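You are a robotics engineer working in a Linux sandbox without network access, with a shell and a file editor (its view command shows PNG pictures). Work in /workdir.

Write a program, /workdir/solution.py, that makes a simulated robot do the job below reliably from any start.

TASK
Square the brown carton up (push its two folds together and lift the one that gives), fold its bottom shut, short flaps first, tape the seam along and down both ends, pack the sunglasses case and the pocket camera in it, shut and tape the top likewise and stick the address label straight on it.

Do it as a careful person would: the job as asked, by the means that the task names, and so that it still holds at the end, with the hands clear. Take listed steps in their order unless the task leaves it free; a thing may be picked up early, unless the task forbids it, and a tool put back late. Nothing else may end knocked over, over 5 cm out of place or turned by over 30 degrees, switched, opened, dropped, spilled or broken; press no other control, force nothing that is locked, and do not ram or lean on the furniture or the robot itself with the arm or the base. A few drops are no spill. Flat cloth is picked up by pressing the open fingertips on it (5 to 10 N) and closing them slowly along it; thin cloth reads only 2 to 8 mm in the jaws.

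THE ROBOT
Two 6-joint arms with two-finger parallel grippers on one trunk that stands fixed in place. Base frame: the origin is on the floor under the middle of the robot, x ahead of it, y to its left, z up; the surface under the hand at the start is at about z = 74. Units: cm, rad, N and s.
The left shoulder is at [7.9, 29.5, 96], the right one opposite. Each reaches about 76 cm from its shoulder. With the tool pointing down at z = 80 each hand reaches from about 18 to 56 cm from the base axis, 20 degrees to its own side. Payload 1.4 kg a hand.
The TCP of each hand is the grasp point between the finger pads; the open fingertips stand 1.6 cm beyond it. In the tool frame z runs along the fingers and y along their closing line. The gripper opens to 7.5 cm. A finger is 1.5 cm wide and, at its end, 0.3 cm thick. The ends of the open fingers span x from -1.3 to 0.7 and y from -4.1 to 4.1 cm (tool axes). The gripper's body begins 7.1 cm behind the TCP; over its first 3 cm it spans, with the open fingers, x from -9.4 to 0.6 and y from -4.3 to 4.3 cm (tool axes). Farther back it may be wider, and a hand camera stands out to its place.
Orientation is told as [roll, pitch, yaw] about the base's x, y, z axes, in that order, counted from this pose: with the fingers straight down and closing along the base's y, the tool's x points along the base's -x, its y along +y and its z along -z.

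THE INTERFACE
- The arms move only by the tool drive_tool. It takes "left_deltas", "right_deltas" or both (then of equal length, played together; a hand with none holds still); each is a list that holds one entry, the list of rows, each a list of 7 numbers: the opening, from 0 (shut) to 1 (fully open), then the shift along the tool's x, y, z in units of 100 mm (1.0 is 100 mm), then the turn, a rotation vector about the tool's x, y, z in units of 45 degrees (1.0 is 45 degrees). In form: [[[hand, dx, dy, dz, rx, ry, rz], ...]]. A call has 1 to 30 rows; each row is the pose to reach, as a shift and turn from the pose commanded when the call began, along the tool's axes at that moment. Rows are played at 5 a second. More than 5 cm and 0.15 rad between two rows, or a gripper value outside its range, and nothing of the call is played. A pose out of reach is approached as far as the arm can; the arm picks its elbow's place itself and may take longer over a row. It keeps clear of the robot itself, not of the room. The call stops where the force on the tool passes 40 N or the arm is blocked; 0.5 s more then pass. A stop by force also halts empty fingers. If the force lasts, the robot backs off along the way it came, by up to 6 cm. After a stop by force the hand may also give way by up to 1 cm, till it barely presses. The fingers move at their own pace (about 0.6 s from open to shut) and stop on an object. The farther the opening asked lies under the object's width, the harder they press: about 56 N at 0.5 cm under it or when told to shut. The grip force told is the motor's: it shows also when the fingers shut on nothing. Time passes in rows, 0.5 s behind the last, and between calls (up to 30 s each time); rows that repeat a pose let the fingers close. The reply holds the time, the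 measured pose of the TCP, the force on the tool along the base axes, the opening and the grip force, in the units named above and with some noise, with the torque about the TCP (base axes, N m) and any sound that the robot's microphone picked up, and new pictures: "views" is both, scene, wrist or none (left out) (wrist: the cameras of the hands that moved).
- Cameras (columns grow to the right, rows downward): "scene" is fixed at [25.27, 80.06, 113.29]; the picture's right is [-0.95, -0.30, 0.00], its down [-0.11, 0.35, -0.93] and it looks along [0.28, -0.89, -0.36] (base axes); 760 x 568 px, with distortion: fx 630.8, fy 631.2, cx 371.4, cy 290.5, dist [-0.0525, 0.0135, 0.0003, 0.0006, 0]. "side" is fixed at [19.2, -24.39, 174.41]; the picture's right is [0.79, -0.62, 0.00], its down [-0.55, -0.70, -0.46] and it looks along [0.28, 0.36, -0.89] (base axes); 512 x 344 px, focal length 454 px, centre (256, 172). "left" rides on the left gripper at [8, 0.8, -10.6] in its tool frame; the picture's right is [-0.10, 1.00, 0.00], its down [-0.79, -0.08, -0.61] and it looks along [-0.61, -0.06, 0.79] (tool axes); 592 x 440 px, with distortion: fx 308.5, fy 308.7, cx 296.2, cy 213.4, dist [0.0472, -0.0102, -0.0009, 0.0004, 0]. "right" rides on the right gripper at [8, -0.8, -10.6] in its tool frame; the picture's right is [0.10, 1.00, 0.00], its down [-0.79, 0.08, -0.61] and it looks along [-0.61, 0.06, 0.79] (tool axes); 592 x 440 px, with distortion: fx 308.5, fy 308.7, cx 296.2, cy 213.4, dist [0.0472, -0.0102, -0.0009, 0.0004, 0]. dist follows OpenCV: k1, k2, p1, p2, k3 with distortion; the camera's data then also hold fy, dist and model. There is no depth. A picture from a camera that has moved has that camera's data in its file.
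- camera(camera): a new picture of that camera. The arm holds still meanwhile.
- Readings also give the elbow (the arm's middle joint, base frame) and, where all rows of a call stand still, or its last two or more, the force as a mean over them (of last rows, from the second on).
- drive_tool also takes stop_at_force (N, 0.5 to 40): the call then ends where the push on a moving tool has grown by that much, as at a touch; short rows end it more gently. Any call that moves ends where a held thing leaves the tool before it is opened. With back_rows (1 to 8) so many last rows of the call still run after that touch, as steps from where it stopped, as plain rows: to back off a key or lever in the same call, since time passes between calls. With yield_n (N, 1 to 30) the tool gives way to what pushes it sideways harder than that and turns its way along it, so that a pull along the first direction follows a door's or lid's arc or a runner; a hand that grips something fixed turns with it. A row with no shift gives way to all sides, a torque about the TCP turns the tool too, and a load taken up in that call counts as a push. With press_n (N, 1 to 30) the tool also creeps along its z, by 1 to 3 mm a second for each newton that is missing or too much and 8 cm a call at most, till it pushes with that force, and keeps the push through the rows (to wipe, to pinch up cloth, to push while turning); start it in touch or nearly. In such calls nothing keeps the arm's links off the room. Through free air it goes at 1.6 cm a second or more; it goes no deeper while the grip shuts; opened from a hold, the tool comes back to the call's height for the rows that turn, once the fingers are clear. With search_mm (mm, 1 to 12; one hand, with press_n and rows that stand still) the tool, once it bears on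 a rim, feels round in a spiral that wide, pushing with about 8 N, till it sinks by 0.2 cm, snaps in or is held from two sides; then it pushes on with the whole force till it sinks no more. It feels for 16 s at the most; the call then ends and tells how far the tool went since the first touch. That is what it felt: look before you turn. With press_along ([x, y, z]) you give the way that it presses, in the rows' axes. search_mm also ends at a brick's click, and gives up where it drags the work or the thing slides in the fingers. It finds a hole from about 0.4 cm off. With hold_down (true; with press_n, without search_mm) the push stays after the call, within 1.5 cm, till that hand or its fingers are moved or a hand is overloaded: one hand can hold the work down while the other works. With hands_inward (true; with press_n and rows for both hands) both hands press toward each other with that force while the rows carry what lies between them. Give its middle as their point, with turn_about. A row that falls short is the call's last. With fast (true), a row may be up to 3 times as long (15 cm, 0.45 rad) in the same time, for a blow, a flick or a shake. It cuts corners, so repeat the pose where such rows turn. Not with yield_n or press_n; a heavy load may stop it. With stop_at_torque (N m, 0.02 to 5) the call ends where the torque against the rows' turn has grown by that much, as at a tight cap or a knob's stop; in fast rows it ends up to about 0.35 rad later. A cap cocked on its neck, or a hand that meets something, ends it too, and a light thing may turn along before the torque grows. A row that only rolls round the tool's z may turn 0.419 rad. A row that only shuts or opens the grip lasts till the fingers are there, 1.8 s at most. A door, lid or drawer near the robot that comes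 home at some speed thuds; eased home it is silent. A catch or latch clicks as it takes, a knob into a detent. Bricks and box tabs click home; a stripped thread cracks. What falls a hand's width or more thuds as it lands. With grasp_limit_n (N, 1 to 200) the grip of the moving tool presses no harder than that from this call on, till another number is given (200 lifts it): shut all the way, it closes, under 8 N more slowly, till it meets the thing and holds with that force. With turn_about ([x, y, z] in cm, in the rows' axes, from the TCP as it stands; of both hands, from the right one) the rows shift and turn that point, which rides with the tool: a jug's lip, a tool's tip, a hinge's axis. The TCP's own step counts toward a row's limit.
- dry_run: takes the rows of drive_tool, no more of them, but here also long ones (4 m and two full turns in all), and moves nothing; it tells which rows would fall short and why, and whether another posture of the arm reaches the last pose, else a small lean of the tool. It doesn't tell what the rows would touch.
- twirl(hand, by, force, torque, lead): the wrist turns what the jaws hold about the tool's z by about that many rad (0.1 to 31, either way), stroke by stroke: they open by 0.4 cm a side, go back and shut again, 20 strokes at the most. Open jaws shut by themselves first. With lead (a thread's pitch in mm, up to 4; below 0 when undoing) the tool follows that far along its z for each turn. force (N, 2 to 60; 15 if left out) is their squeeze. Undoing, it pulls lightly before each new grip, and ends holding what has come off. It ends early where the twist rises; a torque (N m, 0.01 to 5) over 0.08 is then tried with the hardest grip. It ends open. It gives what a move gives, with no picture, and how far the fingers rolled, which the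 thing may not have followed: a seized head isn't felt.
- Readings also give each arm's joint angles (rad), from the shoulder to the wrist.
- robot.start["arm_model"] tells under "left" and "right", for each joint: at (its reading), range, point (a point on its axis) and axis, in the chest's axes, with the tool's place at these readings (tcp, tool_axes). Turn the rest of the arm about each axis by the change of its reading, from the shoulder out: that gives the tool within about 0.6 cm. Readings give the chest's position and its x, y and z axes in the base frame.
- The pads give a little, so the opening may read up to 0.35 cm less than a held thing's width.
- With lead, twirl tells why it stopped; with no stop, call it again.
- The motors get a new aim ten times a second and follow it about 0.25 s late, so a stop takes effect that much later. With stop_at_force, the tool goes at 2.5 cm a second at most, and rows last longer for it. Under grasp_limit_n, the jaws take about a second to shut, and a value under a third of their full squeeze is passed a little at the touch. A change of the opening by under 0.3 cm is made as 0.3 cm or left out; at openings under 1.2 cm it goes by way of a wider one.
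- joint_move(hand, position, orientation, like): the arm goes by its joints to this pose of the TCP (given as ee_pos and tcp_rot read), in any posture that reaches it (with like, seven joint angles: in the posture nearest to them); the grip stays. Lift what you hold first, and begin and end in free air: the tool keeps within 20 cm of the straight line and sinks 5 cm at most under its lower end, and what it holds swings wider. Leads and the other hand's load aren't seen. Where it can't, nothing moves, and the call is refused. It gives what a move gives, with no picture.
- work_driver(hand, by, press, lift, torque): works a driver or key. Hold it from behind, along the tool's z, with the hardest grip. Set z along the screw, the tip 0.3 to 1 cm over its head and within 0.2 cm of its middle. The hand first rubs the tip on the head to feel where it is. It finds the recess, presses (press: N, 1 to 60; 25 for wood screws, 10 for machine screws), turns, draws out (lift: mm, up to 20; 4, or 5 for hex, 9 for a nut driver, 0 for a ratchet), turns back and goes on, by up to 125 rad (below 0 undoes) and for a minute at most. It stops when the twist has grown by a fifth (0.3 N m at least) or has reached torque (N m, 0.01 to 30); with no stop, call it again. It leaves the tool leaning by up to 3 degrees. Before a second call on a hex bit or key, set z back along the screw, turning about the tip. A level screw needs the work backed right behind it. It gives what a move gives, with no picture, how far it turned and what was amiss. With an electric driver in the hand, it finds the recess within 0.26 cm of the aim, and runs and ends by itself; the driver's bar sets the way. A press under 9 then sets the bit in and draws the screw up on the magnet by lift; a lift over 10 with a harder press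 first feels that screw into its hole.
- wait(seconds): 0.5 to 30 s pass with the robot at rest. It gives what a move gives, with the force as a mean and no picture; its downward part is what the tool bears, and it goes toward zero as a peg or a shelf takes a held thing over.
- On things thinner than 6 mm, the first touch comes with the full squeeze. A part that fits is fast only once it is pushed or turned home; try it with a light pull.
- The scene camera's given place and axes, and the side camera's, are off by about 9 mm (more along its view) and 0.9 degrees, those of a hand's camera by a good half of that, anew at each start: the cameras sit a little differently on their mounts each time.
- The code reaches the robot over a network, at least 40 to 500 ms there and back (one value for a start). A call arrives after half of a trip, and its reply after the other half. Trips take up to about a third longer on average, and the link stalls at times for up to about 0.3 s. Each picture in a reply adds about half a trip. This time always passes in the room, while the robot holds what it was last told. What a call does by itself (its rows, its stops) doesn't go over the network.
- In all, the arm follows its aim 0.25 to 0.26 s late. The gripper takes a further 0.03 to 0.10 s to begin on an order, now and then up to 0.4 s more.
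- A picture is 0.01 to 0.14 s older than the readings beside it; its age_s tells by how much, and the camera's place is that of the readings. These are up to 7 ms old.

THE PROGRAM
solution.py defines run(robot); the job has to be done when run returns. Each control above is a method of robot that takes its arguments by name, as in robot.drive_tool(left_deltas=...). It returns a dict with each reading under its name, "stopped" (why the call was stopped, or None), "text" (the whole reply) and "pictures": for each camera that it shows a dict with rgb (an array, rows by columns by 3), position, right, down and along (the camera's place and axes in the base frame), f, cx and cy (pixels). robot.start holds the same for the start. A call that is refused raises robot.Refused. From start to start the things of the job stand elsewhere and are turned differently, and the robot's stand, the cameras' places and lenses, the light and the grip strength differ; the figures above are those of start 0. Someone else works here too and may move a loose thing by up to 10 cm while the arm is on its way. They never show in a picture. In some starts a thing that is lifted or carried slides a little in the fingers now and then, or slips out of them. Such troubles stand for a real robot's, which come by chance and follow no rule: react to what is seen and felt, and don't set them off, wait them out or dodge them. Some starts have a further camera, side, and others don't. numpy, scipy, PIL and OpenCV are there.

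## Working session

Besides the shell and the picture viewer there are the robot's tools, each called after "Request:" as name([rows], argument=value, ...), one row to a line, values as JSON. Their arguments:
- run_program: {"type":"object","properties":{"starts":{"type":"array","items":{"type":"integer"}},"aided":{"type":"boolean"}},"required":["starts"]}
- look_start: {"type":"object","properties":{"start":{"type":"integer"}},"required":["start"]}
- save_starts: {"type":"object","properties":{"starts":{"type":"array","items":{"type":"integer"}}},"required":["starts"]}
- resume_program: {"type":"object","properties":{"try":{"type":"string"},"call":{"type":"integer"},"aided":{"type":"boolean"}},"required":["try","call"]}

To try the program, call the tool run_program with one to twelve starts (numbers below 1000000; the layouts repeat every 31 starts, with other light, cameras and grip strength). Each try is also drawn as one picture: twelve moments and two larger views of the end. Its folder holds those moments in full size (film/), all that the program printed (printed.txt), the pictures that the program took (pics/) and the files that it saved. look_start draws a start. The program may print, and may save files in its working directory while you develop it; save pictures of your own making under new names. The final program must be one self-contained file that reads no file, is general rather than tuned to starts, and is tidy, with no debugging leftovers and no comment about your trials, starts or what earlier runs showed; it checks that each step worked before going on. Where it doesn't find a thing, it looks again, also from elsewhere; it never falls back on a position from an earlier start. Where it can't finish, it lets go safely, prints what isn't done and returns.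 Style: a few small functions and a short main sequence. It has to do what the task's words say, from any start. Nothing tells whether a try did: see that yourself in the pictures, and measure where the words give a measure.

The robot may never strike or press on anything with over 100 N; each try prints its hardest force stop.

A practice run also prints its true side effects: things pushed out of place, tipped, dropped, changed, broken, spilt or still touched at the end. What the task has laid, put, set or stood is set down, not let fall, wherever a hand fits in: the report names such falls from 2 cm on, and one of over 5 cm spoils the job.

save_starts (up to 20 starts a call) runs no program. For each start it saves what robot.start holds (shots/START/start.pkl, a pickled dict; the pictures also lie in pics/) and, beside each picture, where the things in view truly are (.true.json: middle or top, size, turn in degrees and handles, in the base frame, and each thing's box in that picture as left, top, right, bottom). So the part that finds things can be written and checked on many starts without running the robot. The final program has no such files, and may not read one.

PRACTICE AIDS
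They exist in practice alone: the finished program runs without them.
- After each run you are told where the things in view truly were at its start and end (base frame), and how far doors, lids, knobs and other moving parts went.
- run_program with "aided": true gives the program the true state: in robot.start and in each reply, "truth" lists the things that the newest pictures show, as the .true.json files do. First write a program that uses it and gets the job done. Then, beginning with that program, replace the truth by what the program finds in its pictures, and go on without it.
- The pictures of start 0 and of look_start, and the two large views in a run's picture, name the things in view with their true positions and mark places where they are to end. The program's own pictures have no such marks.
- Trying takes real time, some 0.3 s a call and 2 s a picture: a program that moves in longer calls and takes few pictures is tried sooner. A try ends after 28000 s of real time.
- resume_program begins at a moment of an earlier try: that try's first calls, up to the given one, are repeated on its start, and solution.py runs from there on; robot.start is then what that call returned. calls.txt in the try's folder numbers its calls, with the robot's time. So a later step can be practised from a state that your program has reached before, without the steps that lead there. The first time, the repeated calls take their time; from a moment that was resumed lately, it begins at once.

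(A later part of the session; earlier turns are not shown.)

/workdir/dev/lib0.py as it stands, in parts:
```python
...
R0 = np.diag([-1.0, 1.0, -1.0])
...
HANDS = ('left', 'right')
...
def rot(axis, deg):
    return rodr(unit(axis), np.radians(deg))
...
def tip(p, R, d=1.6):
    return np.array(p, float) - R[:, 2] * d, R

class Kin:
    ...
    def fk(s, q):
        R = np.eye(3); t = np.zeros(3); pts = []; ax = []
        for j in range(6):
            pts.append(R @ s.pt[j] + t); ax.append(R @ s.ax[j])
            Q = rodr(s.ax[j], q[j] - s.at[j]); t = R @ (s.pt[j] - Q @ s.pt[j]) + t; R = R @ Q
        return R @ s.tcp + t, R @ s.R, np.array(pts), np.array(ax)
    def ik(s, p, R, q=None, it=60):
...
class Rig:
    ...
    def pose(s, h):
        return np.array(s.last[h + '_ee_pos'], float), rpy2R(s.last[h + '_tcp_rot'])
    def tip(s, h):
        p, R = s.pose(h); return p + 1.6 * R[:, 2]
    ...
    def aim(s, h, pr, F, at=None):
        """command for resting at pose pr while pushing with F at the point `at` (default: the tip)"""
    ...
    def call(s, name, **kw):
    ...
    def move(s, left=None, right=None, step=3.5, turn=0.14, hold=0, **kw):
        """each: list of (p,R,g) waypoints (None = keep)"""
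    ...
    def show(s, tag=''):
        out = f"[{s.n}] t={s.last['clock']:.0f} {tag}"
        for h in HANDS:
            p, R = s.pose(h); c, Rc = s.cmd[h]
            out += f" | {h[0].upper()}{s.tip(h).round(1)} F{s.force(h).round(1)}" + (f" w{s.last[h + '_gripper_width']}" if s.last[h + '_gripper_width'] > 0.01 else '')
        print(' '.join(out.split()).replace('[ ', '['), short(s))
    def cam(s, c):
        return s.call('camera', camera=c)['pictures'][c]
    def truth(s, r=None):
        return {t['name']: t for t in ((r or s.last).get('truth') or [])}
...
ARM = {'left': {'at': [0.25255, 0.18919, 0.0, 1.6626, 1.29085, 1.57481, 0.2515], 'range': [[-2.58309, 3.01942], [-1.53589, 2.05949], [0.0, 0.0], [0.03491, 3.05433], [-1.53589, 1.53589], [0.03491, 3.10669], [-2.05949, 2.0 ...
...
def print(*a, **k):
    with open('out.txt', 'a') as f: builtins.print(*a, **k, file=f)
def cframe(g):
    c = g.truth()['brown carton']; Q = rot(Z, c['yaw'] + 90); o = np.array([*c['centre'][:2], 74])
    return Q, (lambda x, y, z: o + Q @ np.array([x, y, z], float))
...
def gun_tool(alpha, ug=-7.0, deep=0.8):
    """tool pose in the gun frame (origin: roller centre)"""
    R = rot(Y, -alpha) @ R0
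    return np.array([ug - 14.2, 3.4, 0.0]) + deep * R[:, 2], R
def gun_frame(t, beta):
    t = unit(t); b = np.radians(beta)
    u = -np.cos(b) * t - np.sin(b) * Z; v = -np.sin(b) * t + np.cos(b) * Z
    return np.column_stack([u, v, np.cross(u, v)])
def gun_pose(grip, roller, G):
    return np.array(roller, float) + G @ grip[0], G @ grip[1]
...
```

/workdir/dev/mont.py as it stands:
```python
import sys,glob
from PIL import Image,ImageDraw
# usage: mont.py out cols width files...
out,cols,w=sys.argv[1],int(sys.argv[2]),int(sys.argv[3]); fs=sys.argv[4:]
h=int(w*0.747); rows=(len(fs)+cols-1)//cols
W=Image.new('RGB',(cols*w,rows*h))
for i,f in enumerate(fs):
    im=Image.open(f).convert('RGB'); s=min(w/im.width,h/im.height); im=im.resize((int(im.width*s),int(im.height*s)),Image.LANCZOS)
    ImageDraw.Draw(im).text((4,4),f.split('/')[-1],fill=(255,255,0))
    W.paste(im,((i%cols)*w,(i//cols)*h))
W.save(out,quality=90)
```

Request:
run_program(starts=[15], aided=true)

```text
start 15: the program ran to its end; ended at 58 s after 27 calls; force stops 0; side effects: parcel right is still touched; parcel back is still touched; picture: runs/022_start15/film.png
truly, at the start (base frame, cm): brown carton middle [42.8, 9.9, 74.2], turned -93.0 degrees; sunglasses case middle [49.8, -32.9, 77.1], turned -105.0 degrees; brown carton inside top [38.3, 10.2, 81.3], turned -93.0 degrees; pocket camera middle [41.8, -30.8, 76.9], turned -105.0 degrees; address label middle [61.2, -35.8, 82.7], turned -105.0 degrees; brown carton left bottom flap middle [34.7, 13.3, 74.8], turned to 0.0 degrees (shut 90.0, open 0.0); brown carton front bottom flap middle [34.1, 10.4, 74.2], turned to 0.0 degrees (shut 90.0, open 0.0); brown carton left wall middle [42.9, 12.9, 74.8], turned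 to 2.0 degrees (shut 90.0, open 0.0); brown carton back bottom flap middle [33.5, -3.6, 75.1], turned to 0.0 degrees (shut 90.0, open 0.0); brown carton back wall middle [42.1, -4.0, 75.1], turned to 178.0 degrees (shut 90.0, open 0.0); brown carton right bottom flap middle [33.7, -6.6, 74.4], turned to -0.0 degrees (shut 90.0, open 0.0); brown carton left top flap middle [51.2, 12.5, 74.8], turned to 0.0 degrees (shut 90.0, open 0.0); brown carton right wall middle [41.9, -7.1, 74.4], turned to 2.0 degrees (shut 90.0, open 0.0); brown carton front top flap middle [51.4, 9.5, 74.2], turned to 0.0 degrees (shut 90.0, open 0.0); brown carton back top flap middle [50.7, -4.5, 75.1], turned to 0.0 degrees (shut 90.0, open 0.0); blue tape gun middle [45.5, 31.2, 78.1], turned 4.0 degrees
truly, at the end (base frame, cm): brown carton middle [41.5, -3.3, 74.2], turned -97.0 degrees; sunglasses case middle [49.8, -32.9, 77.1], turned -105.0 degrees; brown carton inside top [37.1, -2.7, 81.3], turned -97.0 degrees; pocket camera middle [41.8, -30.8, 76.9], turned -105.0 degrees; address label middle [61.2, -35.8, 82.7], turned -105.0 degrees; brown carton left wall middle [42.5, 4.6, 81.1], turned to 71.8 degrees (shut 90.0, open 0.0); brown carton right wall middle [40.0, -15.6, 81.0], turned to 71.8 degrees (shut 90.0, open 0.0); brown carton right top flap middle [48.2, -16.6, 80.9], turned to -0.0 degrees (shut 90.0, open 0.0); brown carton back wall middle [41.0, -7.6, 87.8], turned to 108.2 degrees (shut 90.0, open 0.0); brown carton left bottom flap middle [34.4, 5.7, 81.1], turned to 0.0 degrees (shut 90.0, open 0.0); brown carton left top flap middle [50.7, 3.6, 81.1], turned to 1.3 degrees (shut 90.0, open 0.0); brown carton right bottom flap middle [31.8, -14.5, 80.9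], turned to -0.0 degrees (shut 90.0, open 0.0); brown carton back top flap middle [49.6, -8.7, 87.8], turned to 0.0 degrees (shut 90.0, open 0.0); brown carton back bottom flap middle [32.4, -6.5, 87.8], turned to 0.0 degrees (shut 90.0, open 0.0); brown carton front bottom flap middle [33.0, -2.2, 74.2], turned to 0.1 degrees (shut 90.0, open 0.0); brown carton front top flap middle [50.1, -4.4, 74.2], turned to 0.3 degrees (shut 90.0, open 0.0)
truly, parts that move: brown carton left bottom flap turns from 90 (shut) to 0 (open) degrees: 0 at the start, 0 to 0 on the way, 0 at the end; brown carton front bottom flap turns from 90 (shut) to 0 (open) degrees: 0 at the start, 0 to 0.1 on the way, 0.1 at the end; brown carton left wall turns from 90 (shut) to 0 (open) degrees: 2 at the start, 2 to 135 on the way, 71.8 at the end; brown carton back bottom flap turns from 90 (shut) to 0 (open) degrees: 0 at the start, 0 to 0 on the way, 0 at the end; brown carton back wall turns from 90 (shut) to 0 (open) degrees: 178 at the start, 45 to 178 on the way, 108.2 at the end; brown carton right bottom flap turns from 90 (shut) to 0 (open) degrees: -0 at the start, -0 to -0 on the way, -0 at the end; brown carton left top flap turns from 90 (shut) to 0 (open) degrees: 0 at the start, 0 to 2.1 on the way, 1.3 at the end; brown carton right wall turns from 90 (shut) to 0 (open) degrees: 2 at the start, 2 to 135 on the way, 71.8 at the end
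```

```bash
cd /workdir; dev/o
```

```text
/workdir/runs/022_start15
[2] t=6 | L[43.6 20.9 74. ] F[-0.4 0.2 0.4] | R[41.7 -15.7 73.9] F[-0.1 -0.2 0.6] C[42.8, 9.9, 74.2] yaw-93.0 tilt0 lw=2
[6] t=13 h0.5 z0=73.9099131949237 | L[43.4 20.2 74. ] F[0.9 3.1 2.8] | R[41.4 -13.7 74.6] F[0.4 -0.5 0.1] C[42.8, 10.0, 74.2] yaw-93.0 tilt0 lw=2
[7] t=15 F7 | L[43.4 19.9 74. ] F[0.9 6.3 1. ] | R[41.5 -13.4 74.6] F[1.6 -6.9 0.4] C[42.8, 10.1, 74.2] yaw-93.0 tilt0 lw=2
[8] t=18 F8 | L[43.4 19.8 74.1] F[2. 7. 1.6] | R[41.4 -13.3 76.8] F[0.6 -5.7 -1.4] C[42.8, 10.1, 74.8] yaw-93.0 tilt4 lw=2
[9] t=20 F13 | L[43.4 19.7 74.1] F[1.3 11. -0.4] | R[41.4 -13.1 77. ] F[-0.6 -11.5 0.6] C[42.8, 10.1, 74.9] yaw-93.0 tilt4 lw=2
[10] t=22 F15 | L[43.4 19.6 74.1] F[2.2 13.5 0.6] | R[41.4 -13. 77.1] F[-0.6 -11.7 0.7] C[42.8, 10.1, 74.5] yaw-93.0 tilt2 lw=8
[11] t=24 a18 | L[43.4 19.7 74.1] F[0.9 10.9 2.3] | R[41.5 -12.8 77.9] F[-0.7 -11.3 0. ] C[42.8, 10.1, 74.2] yaw-93.0 tilt0 lw=15
[12] t=25 a26 | L[43.4 19.8 74.1] F[1.4 9.2 1.7] | R[41.6 -12.2 79.6] F[-1.1 -9.6 0.3] C[42.9, 10.1, 74.2] yaw-93.0 tilt0 lw=22
[13] t=27 a35 | L[43.5 19.9 74.1] F[1. 6.8 -0.1] | R[41.7 -11.4 81.4] F[1.2 -6.6 0.2] C[42.9, 10.1, 74.2] yaw-92.0 tilt0 lw=31
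[14] t=29 a50 | L[43.6 19.3 74. ] F[0.8 9.4 3.4] | R[41.3 -11.5 83.9] F[-1. -3.8 0.2] C[42.8, 9.5, 75.1] yaw-93.0 tilt5 lw=30
[15] t=31 a70 | L[43.8 17.8 74. ] F[-0.2 11.6 5.5] | R[41.1 -12.2 85.9] F[-2. -4.1 0.4] C[42.9, 8.1, 75.6] yaw-94.0 tilt8 lw=31
[16] t=33 a85 | L[44. 12.8 74.1] F[-0.8 8.7 2.7] | R[41.2 -12.9 86.6] F[-1.5 -3. 1.9] C[42.9, 2.9, 74.2] yaw-95.0 tilt0 lw=64
[17] t=35 lean | L[44.1 12.4 74.1] F[-1.1 10.4 4.5] | R[41.1 -12.9 86.7] F[-0.2 -3.4 2.7] C[43.0, 2.8, 74.2] yaw-96.0 tilt0 lw=64
[18] t=38 a100 | L[43.7 9.8 74.1] F[-1. 3.9 2.6] | R[42.3 -4.1 87.5] F[-2.5 -2.2 0.8] C[42.8, 0.0, 74.4] yaw-95.0 tilt1 lw=113
[19] t=39 a112 | L[43.6 9.8 74.1] F[-0.7 4.2 2.5] | R[42.7 -4.1 87.3] F[0.2 -1.1 3.6] C[42.8, 0.0, 74.4] yaw-95.0 tilt1 lw=114
[20] t=41 a125 | L[43.6 9.7 74.1] F[-0.5 3.2 1.6] | R[42.5 -2.5 85.3] F[-2.5 -2.9 2. ] C[42.3, -1.9, 75.0] yaw-96.0 tilt5 ltf=2 lw=135
[21] t=43 a135 | L[43.6 9.7 74.1] F[-0.4 4.1 1.2] | R[42.5 -2.4 85.1] F[1.7 -4.1 9.7] C[42.3, -1.9, 75.0] yaw-96.0 tilt5 ltf=2 lw=135
[22] t=45 a120 | L[43.2 8.9 74.2] F[-1.3 0. 1.3] | R[41.9 -5.4 86.1] F[1.7 0.8 1.3] C[41.5, -3.3, 74.2] yaw-97.0 tilt0 ltf=1 lw=124
[23] t=46 a105 | L[43.1 8.9 74.3] F[-1.4 0. 1. ] | R[41.9 -8.3 87.4] F[1.3 0.9 2.4] C[41.5, -3.3, 74.2] yaw-97.0 tilt0 ltf=1 lw=111
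[24] t=48 a90 | L[43.1 8.9 74.3] F[-1.1 0.2 1.4] | R[41.6 -11.5 88. ] F[1.9 1. 3.5] C[41.5, -3.3, 74.2] yaw-97.0 tilt0 ltf=1 lw=98
[25] t=50 a75 | L[43.1 8.9 74.3] F[-1.3 0.3 1.3] | R[41.3 -14.6 88. ] F[1.3 -0.2 5.2] C[41.5, -3.3, 74.2] yaw-97.0 tilt0 ltf=1 lw=85
[26] t=52 a60 | L[43.1 8.9 74.3] F[-1.2 -0.2 1.2] | R[40.8 -17.6 87.1] F[-0.6 -1.8 8. ] C[41.6, -3.3, 74.2] yaw-97.0 tilt0 ltf=1 lw=72
[27] t=57 | L[43.1 8.9 74.3] F[-1.2 0.1 1.3] | R[40.8 -17.7 87.1] F[0.3 -2.3 8.4] C[41.5, -3.3, 74.2] yaw-97.0 tilt0 ltf=1 lw=72
```

```bash
cd /workdir; cat > dev/e4.py <<'EOF'
def run(robot):
    g = Rig(robot)
    p, R = g.pose('right')
    g.move(right=[(p + [0, -5, 1], R), (p + [0, -12, 5], R)], step=1.5); g.show()
    g.call('wait', seconds=2); g.show()
    p, R = g.pose('left')
    g.move(left=[(p + [0, 5, 3], R), (p + [-3, 8, 20], R)]); g.show()
    Q, W = cframe(g)
    RR = rot(Z, 10) @ rot(Y, -20) @ rot(X, 20) @ R0
    p = W(2, -5, 14.6)
    g.move(right=[tip(p + 4 * Z, RR)], hold=1); g.show()
    g.move(right=g.aim('right', tip(p, RR), -9 * Z), hold=2, step=0.7); g.show()
    def P(a, off=0.35):
        t = np.radians(a)
        return W(-5.05 - 5.5 * np.cos(t) - off * np.sin(t), 2, 14.5 - 5.5 * np.sin(t) + off * np.cos(t))
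    def RL(a): return Q @ rot(Z, -20) @ rot(Y, -np.clip(a - 10, 15, 60)) @ R0 @ rot(Z, -70)
    def F(a, f): t = np.radians(a); return Q @ [f * np.sin(t), 0, -f * np.cos(t)]
    g.move(left=[tip(P(0, 4), RL(0))], hold=1)
    cur = 0
    for top, back, hold in ((45, 0, 0), (90, 0, 0), (135, 30, 0), (135, 30, 25)):
        for a in range(cur, top + 1, 15):
            g.move(left=g.aim('left', tip(P(a), RL(a)), F(a, 2.5)), hold=2, step=1); 
            if a % 45 == 0 or a > 90: g.show(f'a{a}')
        if hold: g.call('wait', seconds=hold)
        g.move(left=[tip(P(a, 1), RL(a)) for a in range(top, back - 1, -15)], hold=2, step=1); g.show('back')
        cur = back
    g.call('wait', seconds=20); g.show()
    g.cam('scene')
EOF
dev/mk e4.py 022 22; dev/dry 022 22
```

```text
dry done 64
```

Request:
resume_program(try="022_start15", call=22, aided=true)

```text
start 15: the program ran to its end; ended at 170 s after 42 calls; force stops 0; side effects: parcel back is still touched; picture: runs/023_start15/film.png
truly, at the start (base frame, cm): brown carton middle [42.8, 9.9, 74.2], turned -93.0 degrees; sunglasses case middle [49.8, -32.9, 77.1], turned -105.0 degrees; brown carton inside top [38.3, 10.2, 81.3], turned -93.0 degrees; pocket camera middle [41.8, -30.8, 76.9], turned -105.0 degrees; address label middle [61.2, -35.8, 82.7], turned -105.0 degrees; brown carton left bottom flap middle [34.7, 13.3, 74.8], turned to 0.0 degrees (shut 90.0, open 0.0); brown carton front bottom flap middle [34.1, 10.4, 74.2], turned to 0.0 degrees (shut 90.0, open 0.0); brown carton left wall middle [42.9, 12.9, 74.8], turned to 2.0 degrees (shut 90.0, open 0.0); brown carton back bottom flap middle [33.5, -3.6, 75.1], turned to 0.0 degrees (shut 90.0, open 0.0);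 brown carton back wall middle [42.1, -4.0, 75.1], turned to 178.0 degrees (shut 90.0, open 0.0); brown carton right bottom flap middle [33.7, -6.6, 74.4], turned to -0.0 degrees (shut 90.0, open 0.0); brown carton left top flap middle [51.2, 12.5, 74.8], turned to 0.0 degrees (shut 90.0, open 0.0); brown carton right wall middle [41.9, -7.1, 74.4], turned to 2.0 degrees (shut 90.0, open 0.0); brown carton front top flap middle [51.4, 9.5, 74.2], turned to 0.0 degrees (shut 90.0, open 0.0); brown carton back top flap middle [50.7, -4.5, 75.1], turned to 0.0 degrees (shut 90.0, open 0.0); blue tape gun middle [45.5, 31.2, 78.1], turned 4.0 degrees
truly, at the end (base frame, cm): brown carton middle [52.6, -5.3, 74.2], turned -144.0 degrees; sunglasses case middle [49.8, -32.9, 77.1], turned -105.0 degrees; brown carton inside top [50.0, -1.7, 81.4], turned -144.0 degrees; pocket camera middle [41.8, -30.8, 76.9], turned -105.0 degrees; address label middle [61.2, -35.8, 82.7], turned -105.0 degrees; brown carton back wall middle [46.2, -10.0, 86.1], turned to 124.8 degrees (shut 90.0, open 0.0); brown carton right wall middle [41.2, -13.6, 80.0], turned to 55.2 degrees (shut 90.0, open 0.0); brown carton back bottom flap middle [41.2, -3.1, 85.1], turned to 17.0 degrees (shut 90.0, open 0.0); brown carton right bottom flap middle [36.1, -7.2, 79.8], turned to -7.1 degrees (shut 90.0, open 0.0); brown carton back top flap middle [51.3, -17.0, 86.0], turned to 0.0 degrees (shut 90.0, open 0.0); brown carton right top flap middle [46.0, -20.3, 80.0], turned to -0.0 degrees (shut 90.0, open 0.0); brown carton front bottom flap middle [47.6, 1.7, 74.3], turned to 0.1 degrees (shut 90.0, open 0.0); brown carton left wall middle [57.6, -1.7, 80.3], turned to 55.2 degrees (shut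 90.0, open 0.0); brown carton front top flap middle [57.7, -12.3, 74.2], turned to 1.3 degrees (shut 90.0, open 0.0); brown carton left bottom flap middle [52.8, 4.9, 80.3], turned to 1.2 degrees (shut 90.0, open 0.0); brown carton left top flap middle [62.4, -8.4, 80.2], turned to 1.1 degrees (shut 90.0, open 0.0)
truly, parts that move: brown carton left bottom flap turns from 90 (shut) to 0 (open) degrees: 0 at the start, 0 to 2.6 on the way, 1.2 at the end; brown carton front bottom flap turns from 90 (shut) to 0 (open) degrees: 0 at the start, 0 to 0.1 on the way, 0.1 at the end; brown carton left wall turns from 90 (shut) to 0 (open) degrees: 2 at the start, 2 to 135 on the way, 55.2 at the end; brown carton back bottom flap turns from 90 (shut) to 0 (open) degrees: 0 at the start, 0 to 54.5 on the way, 17 at the end; brown carton back wall turns from 90 (shut) to 0 (open) degrees: 178 at the start, 45 to 178 on the way, 124.8 at the end; brown carton right bottom flap turns from 90 (shut) to 0 (open) degrees: -0 at the start, -9.3 to -0 on the way, -7.1 at the end; brown carton left top flap turns from 90 (shut) to 0 (open) degrees: 0 at the start, 0 to 2.1 on the way, 1.1 at the end; brown carton right wall turns from 90 (shut) to 0 (open) degrees: 2 at the start, 2 to 135 on the way, 55.2 at the end
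```

```bash
cd /workdir; dev/o
```

```text
/workdir/runs/023_start15
[23] t=47 | L[43.1 8.9 74.2] F[-0.7 0.4 0.6] | R[41.8 -17.1 90.7] F[-1.2 0.7 -1.2] C[41.5, -3.3, 74.2] yaw-97.0 tilt0 ltf=1 lw=85
[24] t=50 | L[43.1 8.9 74.2] F[-1.2 0.2 1.3] | R[41.8 -17.1 90.7] F[-0.2 0.1 -0.6] C[41.5, -3.3, 74.2] yaw-97.0 tilt0 ltf=1 lw=85
[25] t=52 | L[40. 16.8 93.9] F[0.2 -0.7 -0.8] | R[41.8 -17.1 90.7] F[0.3 0.1 0.9] C[41.5, -3.3, 74.2] yaw-97.0 tilt0 ltf=1 lw=85
[26] t=54 | L[40. 16.8 93.9] F[0.4 -1. 0. ] | R[42.8 -8.5 92.5] F[2.9 0.8 1.8] C[41.5, -3.3, 74.2] yaw-97.0 tilt0 ltf=1 lw=85
[27] t=58 | L[40. 16.8 93.9] F[-0.2 -0.3 -0.5] | R[41.9 -8.6 88.7] F[-0.5 -0.4 11.5] C[41.5, -3.3, 74.2] yaw-97.0 tilt0 ltf=1 lw=89
[29] t=62 a0 | L[30.9 0.5 88.5] F[0.8 -0.2 1.5] | R[41.9 -8.6 88.8] F[0.1 -0.3 10.6] C[41.6, -3.3, 74.2] yaw-97.0 tilt0 bbf=3 ltf=1 lw=89
[32] t=67 a45 | L[32.5 0.3 84.7] F[-2.3 1.6 3.7] | R[41.9 -8.6 88.7] F[-0.4 -1.3 12.3] C[41.6, -3.3, 74.2] yaw-97.0 tilt0 bbf=42 ltf=1 lw=89
[33] t=70 back | L[31.1 0.1 89.2] F[-0.6 0.3 -0.8] | R[41.9 -8.6 88.7] F[-0.3 -0.3 11.3] C[41.6, -3.3, 74.2] yaw-97.0 tilt0 bbf=19 ltf=1 lw=89
[34] t=72 a0 | L[30.8 0.5 88.4] F[1. -0.5 0.3] | R[41.9 -8.6 88.7] F[-0.2 -0.2 11.1] C[41.6, -3.3, 74.2] yaw-97.0 tilt0 bbf=19 ltf=1 lw=89
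[37] t=76 a45 | L[32.5 0.1 84.8] F[-2. 1. 3.6] | R[41.9 -8.6 88.7] F[-0.3 -1.4 11.9] C[41.6, -3.3, 74.2] yaw-97.0 tilt0 bbf=42 ltf=1 lw=89
[40] t=81 a90 | L[36.8 -1.4 85.1] F[-5.8 3. 4.6] | R[43.6 -9.4 88.8] F[1.2 -2.4 9.4] C[44.2, -3.1, 74.2] yaw-101.0 tilt0 bbf=52 lbf=1 ltf=1 lw=84 rbf=-4
[41] t=85 back | L[31.1 0.1 89.1] F[-0.1 -0.3 -0.9] | R[43.6 -9.4 88.8] F[0.9 -1.5 9.2] C[44.2, -3.1, 74.2] yaw-101.0 tilt0 bbf=28 lbf=1 ltf=1 lw=84 rbf=-2
[42] t=87 a0 | L[30.7 0.6 88.3] F[-0.4 0. 0.6] | R[43.6 -9.4 88.8] F[0.6 -1.4 9.7] C[44.2, -3.1, 74.2] yaw-101.0 tilt0 bbf=28 lbf=1 ltf=1 lw=84 rbf=-2
[45] t=91 a45 | L[33. 0.3 84.4] F[0.7 -0.6 0.1] | R[43.6 -9.4 88.8] F[0.9 -1.6 8.9] C[44.2, -3.1, 74.2] yaw-101.0 tilt0 bbf=28 lbf=1 ltf=1 lw=83 rbf=-2
[48] t=96 a90 | L[36.2 0.5 82.3] F[-3.7 2.8 0.9] | R[43.9 -9.6 88.7] F[1.2 -2.2 8.2] C[45.3, -3.0, 74.2] yaw-107.0 tilt0 bbf=44 lbf=1 ltf=1 lw=81 rbf=-4
[49] t=98 a105 | L[37.8 0.7 82.1] F[-3.4 3.3 -0.4] | R[44. -9.9 88.6] F[1.9 -2.9 8.2] C[46.6, -3.0, 74.2] yaw-114.0 tilt0 bbf=44 lbf=1 ltf=1 lw=78 rbf=-7
[50] t=99 a120 | L[39.3 1. 82.3] F[-3. 3.5 -1.2] | R[44. -10.2 88.4] F[1.6 -3.2 7.1] C[48.2, -3.1, 74.2] yaw-122.0 tilt0 bbf=40 lbf=1 ltf=1 lw=74 rbf=-9
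[51] t=101 a135 | L[40.9 0.7 83.2] F[-1.3 3. -2.9] | R[42.3 -11. 87.1] F[0.2 -2.3 4.2] C[51.2, -4.1, 74.3] yaw-139.0 tilt1 bbf=20 ftf=1 lbf=1 ltf=1 lw=60 rbf=-7
[52] t=106 back | L[31.5 0.1 86.5] F[-1.2 1.3 -0.4] | R[41.5 -10.8 86.4] F[0.2 -1.2 2.7] C[50.7, -3.4, 74.2] yaw-135.0 tilt1 bbf=18 ftf=1 lbf=1 ltf=1 lw=55 rbf=-8
[54] t=109 a45 | L[33.1 0.3 84.4] F[1.2 -1. -0.2] | R[41.5 -10.8 86.4] F[0.4 -1. 2.4] C[50.7, -3.4, 74.2] yaw-135.0 tilt0 bbf=18 ftf=1 lbf=1 ltf=1 lw=55 rbf=-8
[57] t=113 a90 | L[37.3 -0.3 83.9] F[-1.3 1.1 0.2] | R[41.5 -10.8 86.4] F[0.2 -0.6 1.8] C[50.8, -3.5, 74.2] yaw-136.0 tilt1 bbf=18 ftf=1 lbf=1 ltf=1 lw=55 rbf=-8
[58] t=115 a105 | L[38.4 -0.2 83.4] F[-1.3 1.2 -0.7] | R[41.6 -10.7 86.5] F[0.6 -0.8 2.2] C[51.4, -3.9, 74.3] yaw-138.0 tilt1 bbf=18 ftf=1 lbf=1 ltf=1 lw=55 rbf=-8
[59] t=116 a120 | L[39.7 -0.2 83.6] F[-1.8 1.5 -0.8] | R[41.7 -10.7 86.5] F[0.3 -0.9 1.8] C[52.3, -4.8, 74.4] yaw-144.0 tilt1 bbf=18 ftf=1 lbf=1 ltf=1 lw=55 rbf=-8
[60] t=118 a135 | L[40.7 -0.2 83.8] F[-2.1 1.4 -1.6] | R[41.7 -10.6 86.5] F[0.9 -1.2 2.4] C[53.1, -5.5, 74.5] yaw-147.0 tilt2 bbf=18 ftf=2 lbf=1 ltf=1 lw=54 rbf=-8
[62] t=149 back | L[31.4 0.1 86.5] F[-1.4 0.9 0.5] | R[41.7 -10.6 86.5] F[0. -0.2 1.8] C[52.6, -5.3, 74.2] yaw-144.0 tilt0 bbf=17 ftf=1 lbf=1 ltf=1 lw=55 rbf=-7
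[63] t=169 | L[31.4 0.1 86.5] F[-0.8 0.7 -0.1] | R[41.7 -10.5 86.5] F[0.3 -0.5 1.7] C[52.6, -5.3, 74.2] yaw-144.0 tilt0 bbf=17 ftf=1 lbf=1 ltf=1 lw=55 rbf=-7
```

```bash
cd /workdir
cat > dev/t3.py <<'EOF'
import sys; sys.path.insert(0,'/workdir/dev')
from lib0 import *
from builtins import print
K={h:Kin(ARM[h],np.array([0,0,96.])) for h in HANDS}
for side in (40,55):
 for yc in (0,10,20):
  for z in (81,88):
    row=[]
    for x in (33,40,47,54):
      for h,s in (('left',1),('right',-1)):
        ok=[]
        for phi in range(-70,111,10):
            R=rot(Y,-phi)@rot(X,-s*side)@R0
            q,e,m=K[h].ik(*tip([x,yc+10*s,z],R),it=60)
            if e<0.05: ok.append(phi)
        row.append((f"{min(ok):4d}..{max(ok):3d}" if ok else '    -    ')+(' |' if s<0 else ''))
    print(side,yc,z,' '.join(row))
EOF
python3 dev/t3.py
```

```text
40 0 81  -50.. 60  -50.. 60 |  -30.. 60  -30.. 60 |  -20.. 70  -20.. 70 |    0.. 80    0.. 80 |
40 0 88  -40.. 70  -40.. 70 |  -30.. 80  -30.. 80 |  -10.. 80  -10.. 80 |   10.. 90   10.. 90 |
40 10 81  -40.. 60  -50.. 60 |  -30.. 70  -40.. 70 |  -10.. 70  -20.. 80 |    0.. 80   10.. 80 |
40 10 88  -30.. 60  -50.. 80 |  -20.. 80  -30.. 80 |  -10.. 80  -10.. 90 |   10.. 90   10.. 90 |
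40 20 81  -30.. 80  -50.. 70 |  -20.. 70  -30.. 80 |  -10.. 80    0.. 90 |   10.. 80   20.. 90 |
40 20 88  -20.. 80  -50.. 80 |  -10.. 80  -30.. 90 |    0.. 80    0.. 90 |   10.. 90   20..100 |
55 0 81  -60.. 60  -60.. 60 |  -40.. 60  -40.. 60 |  -20.. 70  -20.. 70 |    0.. 80    0.. 80 |
55 0 88  -50.. 70  -50.. 70 |  -40.. 80  -40.. 80 |  -20.. 80  -20.. 80 |    0.. 90    0.. 90 |
55 10 81  -50.. 70  -70.. 60 |  -30.. 70  -50.. 70 |  -10.. 80  -30.. 80 |    0.. 80    0.. 90 |
55 10 88  -40.. 80  -70.. 70 |  -20.. 80  -50.. 80 |  -10.. 80  -30.. 90 |   10.. 90    0..100 |
55 20 81  -30.. 70  -70.. 70 |  -10.. 80  -60.. 80 |    0.. 80  -20.. 90 |   20.. 90   10..100 |
55 20 88  -10.. 70  -70.. 80 |    0.. 80  -60.. 90 |   10.. 90  -20..100 |   20.. 90   10..110 |
```

```bash
cd /workdir; cat > dev/e4.py <<'EOF'
def run(robot):
    g = Rig(robot)
    Q, W = cframe(g)
    c = W(-2, -0.6, 7.2); F = 7
    def hands(c, Q, phi, gap, F, lift=0):
        return {h: g.aim(h, tip(c + Q @ [0, s * (10.3 + gap), 0], Q @ rot(Y, -phi) @ rot(X, -s * 45) @ R0), Q @ [0, -s * F, lift]) + (0,) for h, s in (('left', 1), ('right', -1))}
    g.move(**hands(c + 8 * Z, Q, 60, 4, 0)); g.move(**hands(c, Q, 60, 2.5, 0), hold=1); g.show()
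    g.move(**hands(c, Q, 60, 0, F), step=0.7, hold=2, views='scene'); g.show('clamp')
    for r in (15, 30, 45, 60, 75, 90):
        t = np.radians(r)
        p = np.array([c[0], c[1], 74 + 14.1 * np.sin(t) + 7.2 * np.cos(t) + 1.5])
        g.move(**hands(p, Q, 60 - r * 0.95, 0, F, 0.4), step=1.5, hold=2, views='scene' if r in (45, 90) else None); g.show(f'r{r}')
    p[2] = 74 + 14.1 - 0.3
    g.move(**hands(p, Q, -25, 0, F, -1), step=0.7, hold=2); g.show(f'down')
    g.move(**hands(p, Q, -25, 2.5, 0), step=0.7, hold=2, views='scene'); g.show(f'open')
    for t in g.truth().values():
        if 'carton' in t['name']: print({k: v for k, v in t.items() if k in ('name', 'centre', 'top', 'axis', 'pivot', 'yaw', 'tilt', 'size')})
EOF
dev/mk e4.py 023 25; dev/dry 023 25
```

```text
dry done 36
```

Request:
resume_program(try="023_start15", call=25, aided=true)

```text
start 15: the program ran to its end; ended at 74 s after 11 calls; force stops 0; side effects: none; picture: runs/024_start15/film.png
truly, at the start (base frame, cm): brown carton middle [42.8, 9.9, 74.2], turned -93.0 degrees; sunglasses case middle [49.8, -32.9, 77.1], turned -105.0 degrees; brown carton inside top [38.3, 10.2, 81.3], turned -93.0 degrees; pocket camera middle [41.8, -30.8, 76.9], turned -105.0 degrees; address label middle [61.2, -35.8, 82.7], turned -105.0 degrees; brown carton left bottom flap middle [34.7, 13.3, 74.8], turned to 0.0 degrees (shut 90.0, open 0.0); brown carton front bottom flap middle [34.1, 10.4, 74.2], turned to 0.0 degrees (shut 90.0, open 0.0); brown carton left wall middle [42.9, 12.9, 74.8], turned to 2.0 degrees (shut 90.0, open 0.0); brown carton back bottom flap middle [33.5, -3.6, 75.1], turned to 0.0 degrees (shut 90.0, open 0.0); brown carton back wall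 middle [42.1, -4.0, 75.1], turned to 178.0 degrees (shut 90.0, open 0.0); brown carton right bottom flap middle [33.7, -6.6, 74.4], turned to -0.0 degrees (shut 90.0, open 0.0); brown carton left top flap middle [51.2, 12.5, 74.8], turned to 0.0 degrees (shut 90.0, open 0.0); brown carton right wall middle [41.9, -7.1, 74.4], turned to 2.0 degrees (shut 90.0, open 0.0); brown carton front top flap middle [51.4, 9.5, 74.2], turned to 0.0 degrees (shut 90.0, open 0.0); brown carton back top flap middle [50.7, -4.5, 75.1], turned to 0.0 degrees (shut 90.0, open 0.0); blue tape gun middle [45.5, 31.2, 78.1], turned 4.0 degrees
truly, at the end (base frame, cm): brown carton middle [30.3, -2.6, 86.1], turned -72.0 degrees; sunglasses case middle [49.8, -32.9, 77.1], turned -105.0 degrees; brown carton inside top [37.1, -0.3, 90.6], turned -72.0 degrees; pocket camera middle [41.8, -30.8, 76.9], turned -105.0 degrees; address label middle [61.2, -35.8, 82.7], turned -105.0 degrees; brown carton right wall middle [40.5, -13.3, 86.1], turned to 62.5 degrees (shut 90.0, open 0.0); brown carton right bottom flap middle [40.5, -13.3, 94.4], turned to -0.0 degrees (shut 90.0, open 0.0); brown carton left wall middle [34.3, 6.1, 86.1], turned to 62.5 degrees (shut 90.0, open 0.0); brown carton left bottom flap middle [34.3, 6.1, 94.4], turned to 0.0 degrees (shut 90.0, open 0.0); brown carton right top flap middle [40.5, -13.3, 77.9], turned to -0.0 degrees (shut 90.0, open 0.0); brown carton left top flap middle [34.2, 6.0, 77.9], turned to 1.3 degrees (shut 90.0, open 0.0); brown carton back wall middle [44.5, -4.6, 86.1], turned to 117.5 degrees (shut 90.0, open 0.0); brown carton back bottom flap middle [44.5, -4.6, 94.8], turned to 0.0 degrees (shut 90.0, open 0.0); brown carton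 front bottom flap middle [30.3, -2.6, 94.8], turned to 0.1 degrees (shut 90.0, open 0.0); brown carton back top flap middle [44.4, -4.6, 77.5], turned to 1.2 degrees (shut 90.0, open 0.0); brown carton front top flap middle [30.3, -2.6, 77.5], turned to 0.3 degrees (shut 90.0, open 0.0)
truly, parts that move: brown carton left bottom flap turns from 90 (shut) to 0 (open) degrees: 0 at the start, 0 to 0 on the way, 0 at the end; brown carton front bottom flap turns from 90 (shut) to 0 (open) degrees: 0 at the start, 0 to 0.1 on the way, 0.1 at the end; brown carton left wall turns from 90 (shut) to 0 (open) degrees: 2 at the start, 2 to 124 on the way, 62.5 at the end; brown carton back bottom flap turns from 90 (shut) to 0 (open) degrees: 0 at the start, 0 to 0 on the way, 0 at the end; brown carton back wall turns from 90 (shut) to 0 (open) degrees: 178 at the start, 56 to 178 on the way, 117.5 at the end; brown carton right bottom flap turns from 90 (shut) to 0 (open) degrees: -0 at the start, -0 to -0 on the way, -0 at the end; brown carton left top flap turns from 90 (shut) to 0 (open) degrees: 0 at the start, 0 to 1.3 on the way, 1.3 at the end; brown carton right wall turns from 90 (shut) to 0 (open) degrees: 2 at the start, 2 to 124 on the way, 62.5 at the end
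```

```bash
cd /workdir; dev/o; d=$(ls -d runs/* | tail -1); python3 dev/mont.py tmp/a.jpg 4 480 $(ls $d/pics/*scene.png | tail -4)
```

```text
/workdir/runs/024_start15
[27] t=56 | L[41. 9.2 81.5] F[-0.1 0.8 2. ] | R[38.1 -16.3 81.4] F[-0.3 0. 1.6] C[41.5, -3.3, 74.2] yaw-97.0 tilt0 ltf=1 lw=85
[28] t=59 clamp | L[40.2 6.3 81.7] F[-0.6 8. 2.6] | R[38.4 -13.7 81.7] F[-0.8 -7.8 0.8] C[42.1, -3.5, 74.2] yaw-96.0 tilt0 ltf=1 lw=85
[29] t=61 r15 | L[40.1 6.3 85.7] F[0.3 6.1 -1.5] | R[38.4 -13.7 86.2] F[-0.2 -5.4 -1.6] C[39.8, -3.4, 77.9] yaw-96.0 tilt17 ltf=1 lw=85
[30] t=63 r30 | L[40.3 6.3 88.8] F[-1.5 6.1 -0.6] | R[38.5 -13.7 88.8] F[-1. -5.4 -1. ] C[37.7, -3.1, 80.9] yaw-96.0 tilt33 ltf=1 lw=85
[31] t=64 r45 | L[40.2 6.4 90.6] F[-1.8 6.4 -0.2] | R[38.4 -13.7 90.8] F[-2.2 -5.5 -0.5] C[35.6, -3.0, 83.6] yaw-95.0 tilt49 ltf=1 lw=85
[32] t=66 r60 | L[40.2 6.4 91.3] F[-2. 5.6 -1. ] | R[38.5 -13.7 91.5] F[-2.2 -5.2 -0.8] C[32.4, -2.8, 87.2] yaw-93.0 tilt81 ltf=1 lw=85
[33] t=68 r75 | L[40.3 6.4 91.1] F[-3.1 6.7 0. ] | R[38.4 -13.7 91.1] F[-2.8 -5.8 -0.4] C[31.6, -2.7, 88.9] yaw-93.0 tilt96 ltf=1 lw=84
[34] t=69 r90 | L[40.2 6.3 90.2] F[-3. 5.9 0.2] | R[38.5 -13.8 89.7] F[-2.5 -5.2 -0.5] C[32.0, -2.6, 87.6] yaw-92.0 tilt96 btf=1 ltf=1 lw=82
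[35] t=72 down | L[40.4 5.2 88.3] F[0.5 2.4 1. ] | R[38.7 -12.9 88.4] F[-0.2 -2.5 0.6] C[30.3, -2.6, 86.1] yaw-72.0 tilt90 btf=1 ltf=1 lw=62
[36] t=74 open | L[41. 8.9 88. ] F[-0.7 -0.2 0. ] | R[37.9 -16.2 87.9] F[-1.6 0.7 -0.1] C[30.3, -2.6, 86.1] yaw-72.0 tilt90 btf=1 ltf=1 lw=62
{'name': 'brown carton', 'centre': [30.3, -2.6, 86.1], 'size': [20.0, 10.1, 0.4], 'yaw': -72.0, 'tilt': 90}
{'name': 'brown carton inside', 'top': [37.1, -0.3, 90.6], 'size': [18.8, 12.8], 'yaw': -72.0}
{'name': 'brown carton right wall', 'centre': [40.5, -13.3, 86.1], 'axis': [0.0, 0.0, 1.0], 'pivot': [33.6, -12.0, 86.1]}
{'name': 'brown carton right bottom flap', 'centre': [40.5, -13.3, 94.4], 'axis': [-0.99, 0.16, 0.0], 'pivot': [40.5, -13.3, 90.8]}
{'name': 'brown carton left wall', 'centre': [34.3, 6.1, 86.1], 'axis': [0.0, 0.0, 1.0], 'pivot': [41.1, 4.8, 86.1]}
{'name': 'brown carton left bottom flap', 'centre': [34.3, 6.1, 94.4], 'axis': [0.99, -0.16, 0.0], 'pivot': [34.3, 6.1, 90.8]}
{'name': 'brown carton right top flap', 'centre': [40.5, -13.3, 77.9], 'axis': [0.99, -0.16, 0.0], 'pivot': [40.5, -13.3, 81.5]}
{'name': 'brown carton left top flap', 'centre': [34.2, 6.0, 77.9], 'axis': [-0.99, 0.16, 0.0], 'pivot': [34.3, 6.1, 81.5]}
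{'name': 'brown carton back wall', 'centre': [44.5, -4.6, 86.1], 'axis': [0.0, 0.0, 1.0], 'pivot': [47.5, -14.2, 86.1]}
{'name': 'brown carton back bottom flap', 'centre': [44.5, -4.6, 94.8], 'axis': [0.32, -0.95, 0.0], 'pivot': [44.5, -4.6, 91.2]}
{'name': 'brown carton front bottom flap', 'centre': [30.3, -2.6, 94.8], 'axis': [-0.32, 0.95, 0.0], 'pivot': [30.3, -2.6, 91.2]}
{'name': 'brown carton back top flap', 'centre': [44.4, -4.6, 77.5], 'axis': [-0.32, 0.95, 0.0], 'pivot': [44.5, -4.6, 81.1]}
{'name': 'brown carton front top flap', 'centre': [30.3, -2.6, 77.5], 'axis': [0.32, -0.95, 0.0], 'pivot': [30.3, -2.6, 81.1]}
```

View /workdir/tmp/a.jpg

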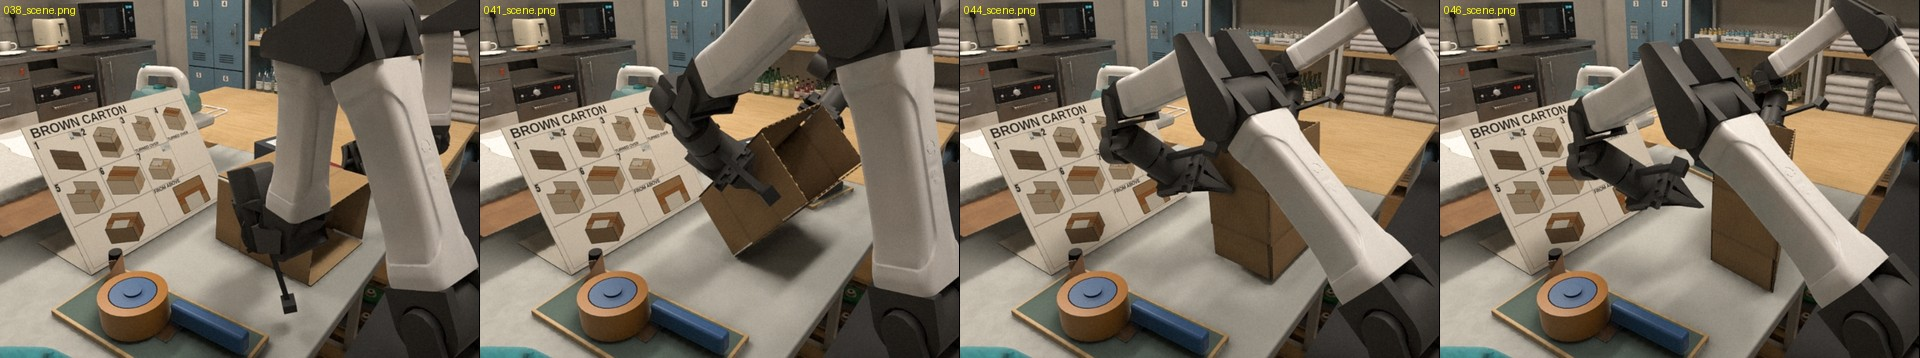

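```bash
cd /workdir
cat > dev/t3.py <<'EOF'
import sys; sys.path.insert(0,'/workdir/dev')
from lib0 import *
from builtins import print
K={h:Kin(ARM[h],np.array([0,0,96.])) for h in HANDS}
def ok(grip,c,ang,H,bs):
    t=np.array([np.cos(np.radians(ang)),np.sin(np.radians(ang)),0]); q=[0.8,0.5,1.5,1.0,2.2,-1.2]; mm=9
    for s,z,b in ((-11.4,-4,bs),(-11.4,1.2,bs),(0,1.2,55),(11.4,1.2,45),(11.4,-4,40),(11.4,-4,65)):
        p,R=gun_pose(grip,np.array([*c,H+z])+s*t,gun_frame(t,b))
        q,e,m=K['left'].ik(p,R,q,it=60)
        if e>0.05: return '  R%d'%(s/11.4+1)
        pts=K['left'].fk(q)[2]
        for P,r in ((pts[3],4),(pts[4],4),(p+R@[8.4,0.8,-11.2],2)):
            if P[0]-r<17 and P[2]-r<89: return '  B '
            if np.hypot(P[0],P[1])<r+7: return '  P '
        mm=min(mm,m)
    return '%4.0f'%(mm*100)
for alpha in (45,):
 grip=gun_tool(alpha)
 for H in (91.6,84.6):
  print(alpha,H,'angles 100..170')
  for y in (0,10,20):
    print(y,' | '.join(''.join(ok(grip,(x,y),a,H,72) for a in range(100,171,10)) for x in (38,44,50)))
EOF
time python3 dev/t3.py
```

```text
45 91.6 angles 100..170
0   R2   2  R0  R0  R0  R0  R0  R0 |   R1  R0  R0  R0  R0  R0  R0  R0 |   R0  R0  R0  R0  R0  R0  R0  R0
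10   R1  R2  R2  R0  R0  R0  R0  R0 |   R0  R1  R2  R0  R0  R0  R0  R0 |   R0  R0  R0  R0  R0  R0  R0  R0
20   R0  R0  R1  R2  R2  R0  R0  R0 |   R0  R0  R1  R2  12  R0  R0  R0 |   R0  R0  R0  R2  R0  R0  R0  R0
45 84.6 angles 100..170
0   R2   4  14  R0  R0  R0  R0  R0 |   R1  R2  R0  R0  R0  R0  R0  R0 |   R0  R0  R0  R0  R0  R0  R0  R0
10   R1  R2  R2  20  R2  R0  R0  R0 |   R0  R1  R2   6  R0  R0  R0  R0 |   R0  R0  R2  10  R0  R0  R0  R0
20   R0  R0  R1  R2  R2  R2  R2  R0 |   R0  R0  R1  R2  R2  22  R0  R0 |   R0  R0  R0  R2   5   6  R0  R0
real	0m2.680s
user	0m2.453s
sys	0m0.135s
```

```bash
cd /workdir; cat > dev/t3.py <<'EOF'
import sys; sys.path.insert(0,'/workdir/dev')
from lib0 import *
from builtins import print
K={h:Kin(ARM[h],np.array([0,0,96.])) for h in HANDS}
def seed(h,p,R):
    best=None
    for q in ([0.3,0.5,1.5,0.3,1.5,0],[0.8,0.5,1.5,1.0,2.2,-1.2],[-0.3,0.5,1.5,0.5,0.9,1.2]):
        r=K[h].ik(p,R,q,it=60)
        if r[1]<0.05: return r
    return r
def ok(h,grip,c,ang,H,bs):
    t=np.array([np.cos(np.radians(ang)),np.sin(np.radians(ang)),0]); q=None; mm=9
    for s,z,b in ((-11.4,-4,bs),(-11.4,1.2,bs),(0,1.2,55),(11.4,1.2,45),(11.4,-4,40),(11.4,-4,65)):
        p,R=gun_pose(grip,np.array([*c,H+z])+s*t,gun_frame(t,b))
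        q,e,m=seed(h,p,R) if q is None else K[h].ik(p,R,q,it=60)
        if e>0.05: return '  .%d'%(s/11.4+1)
        pts=K[h].fk(q)[2]
        for P,r in ((pts[3],4),(pts[4],4),(p+R@[8.4,0.8,-11.2],2)):
            if P[0]-r<17 and P[2]-r<89: return '  B '
            if np.hypot(P[0],P[1])<r+7: return '  P '
        mm=min(mm,m)
    return '%4.0f'%(mm*100)
def flip(g): return g[0],g[1]@rot(Z,180)
if __name__=='__main__':
  for name,grip,angs in (('flip0',flip(gun_tool(0)),range(50,131,20)),('flip30',flip(gun_tool(30)),range(50,151,20)),('def60',gun_tool(60,-6),range(110,171,10))):
    for H in (91.6,84.6):
      print(name,H,list(angs))
      for y in (0,10,20):
        print('%2d'%y,' | '.join(''.join(ok('left',grip,(x,y),a,H,75) for a in angs) for x in (38,44,50)))
EOF
time python3 dev/t3.py
```

```text
flip0 91.6 [50, 70, 90, 110, 130]
 0   69  49  17   5  .0 |   79  64  33  15  .0 |   79  70  54  25  .0
10   52  54  22   9  .0 |   57  65  38  11  .0 |   60  72  59  24   6
20   31  45  41  12  .2 |   37  57  54  20   9 |   42  66  64  34  12
flip0 84.6 [50, 70, 90, 110, 130]
 0   42  23  .2  .2  .0 |   56  32  18  .2  .0 |   66  43  24  15  .0
10   30  26   5  .2  .0 |   45  36  19  .2  .0 |   60  47  26   8  .2
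20   14  22  18  .2  .2 |   30  37  25   2  .2 |   42  56  33  18  .2
flip30 91.6 [50, 70, 90, 110, 130, 150]
 0   46  65  55  .0  .0  .0 |   46  68  60  .0  .0  .0 |   .2  70  .0  .0  .0  .0
10   33  44  59  43  .0  .0 |   .2  48  69  47  .0  .0 |   .2  52  76  20  .0  .0
20   .2  32  39  48  33  .0 |   .2  35  48  66  39  .0 |   .2  .2  56  77  .0  .0
flip30 84.6 [50, 70, 90, 110, 130, 150]
 0   46  65  32   9  .0  .0 |   46  68  52  16  .0  .0 |   .2  70  74  .0  .0  .0
10   33  44  51  15  .2  .0 |   34  48  67  23  10  .0 |   .2  52  76  38  .0  .0
20   .2  32  39  41  19  .1 |   .2  35  48  46  12  .2 |   .2  39  56  58  17  .0
def60 91.6 [110, 120, 130, 140, 150, 160, 170]
 0   .0  .0  .0  .0  .0  .0  .0 |   .0  .0  .0  .0  .0  .0  .0 |   .0  .0  .0  .0  .0  .0  .0
10   .1  .2  .0  .0  .0  .0  .0 |   .1  .0  .0  .0  .0  .0  .0 |   .0  .0  .0  .0  .0  .0  .0
20   .0  .1  .2  .2  .0  .0  .0 |   .0  .1  .2  .0  .0  .0  .0 |   .0  .0  .0  .0  .0  .0  .0
def60 84.6 [110, 120, 130, 140, 150, 160, 170]
 0   .2  .0  .0  .0  .0  .0  .0 |   .0  .0  .0  .0  .0  .0  .0 |   .0  .0  .0  .0  .0  .0  .0
10   .1  .2  .2   3  .0  .0  .0 |   .1  .2  10  .0  .0  .0  .0 |   .0  .0  .0  .0  .0  .0  .0
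20   .0  .1  .2  .2  .2  .2  .0 |   .0  .1  .2  .2  12  .0  .0 |   .0  .0  .1  .2  .0  .0  .0
real	0m6.937s
user	0m6.951s
sys	0m0.041s
```

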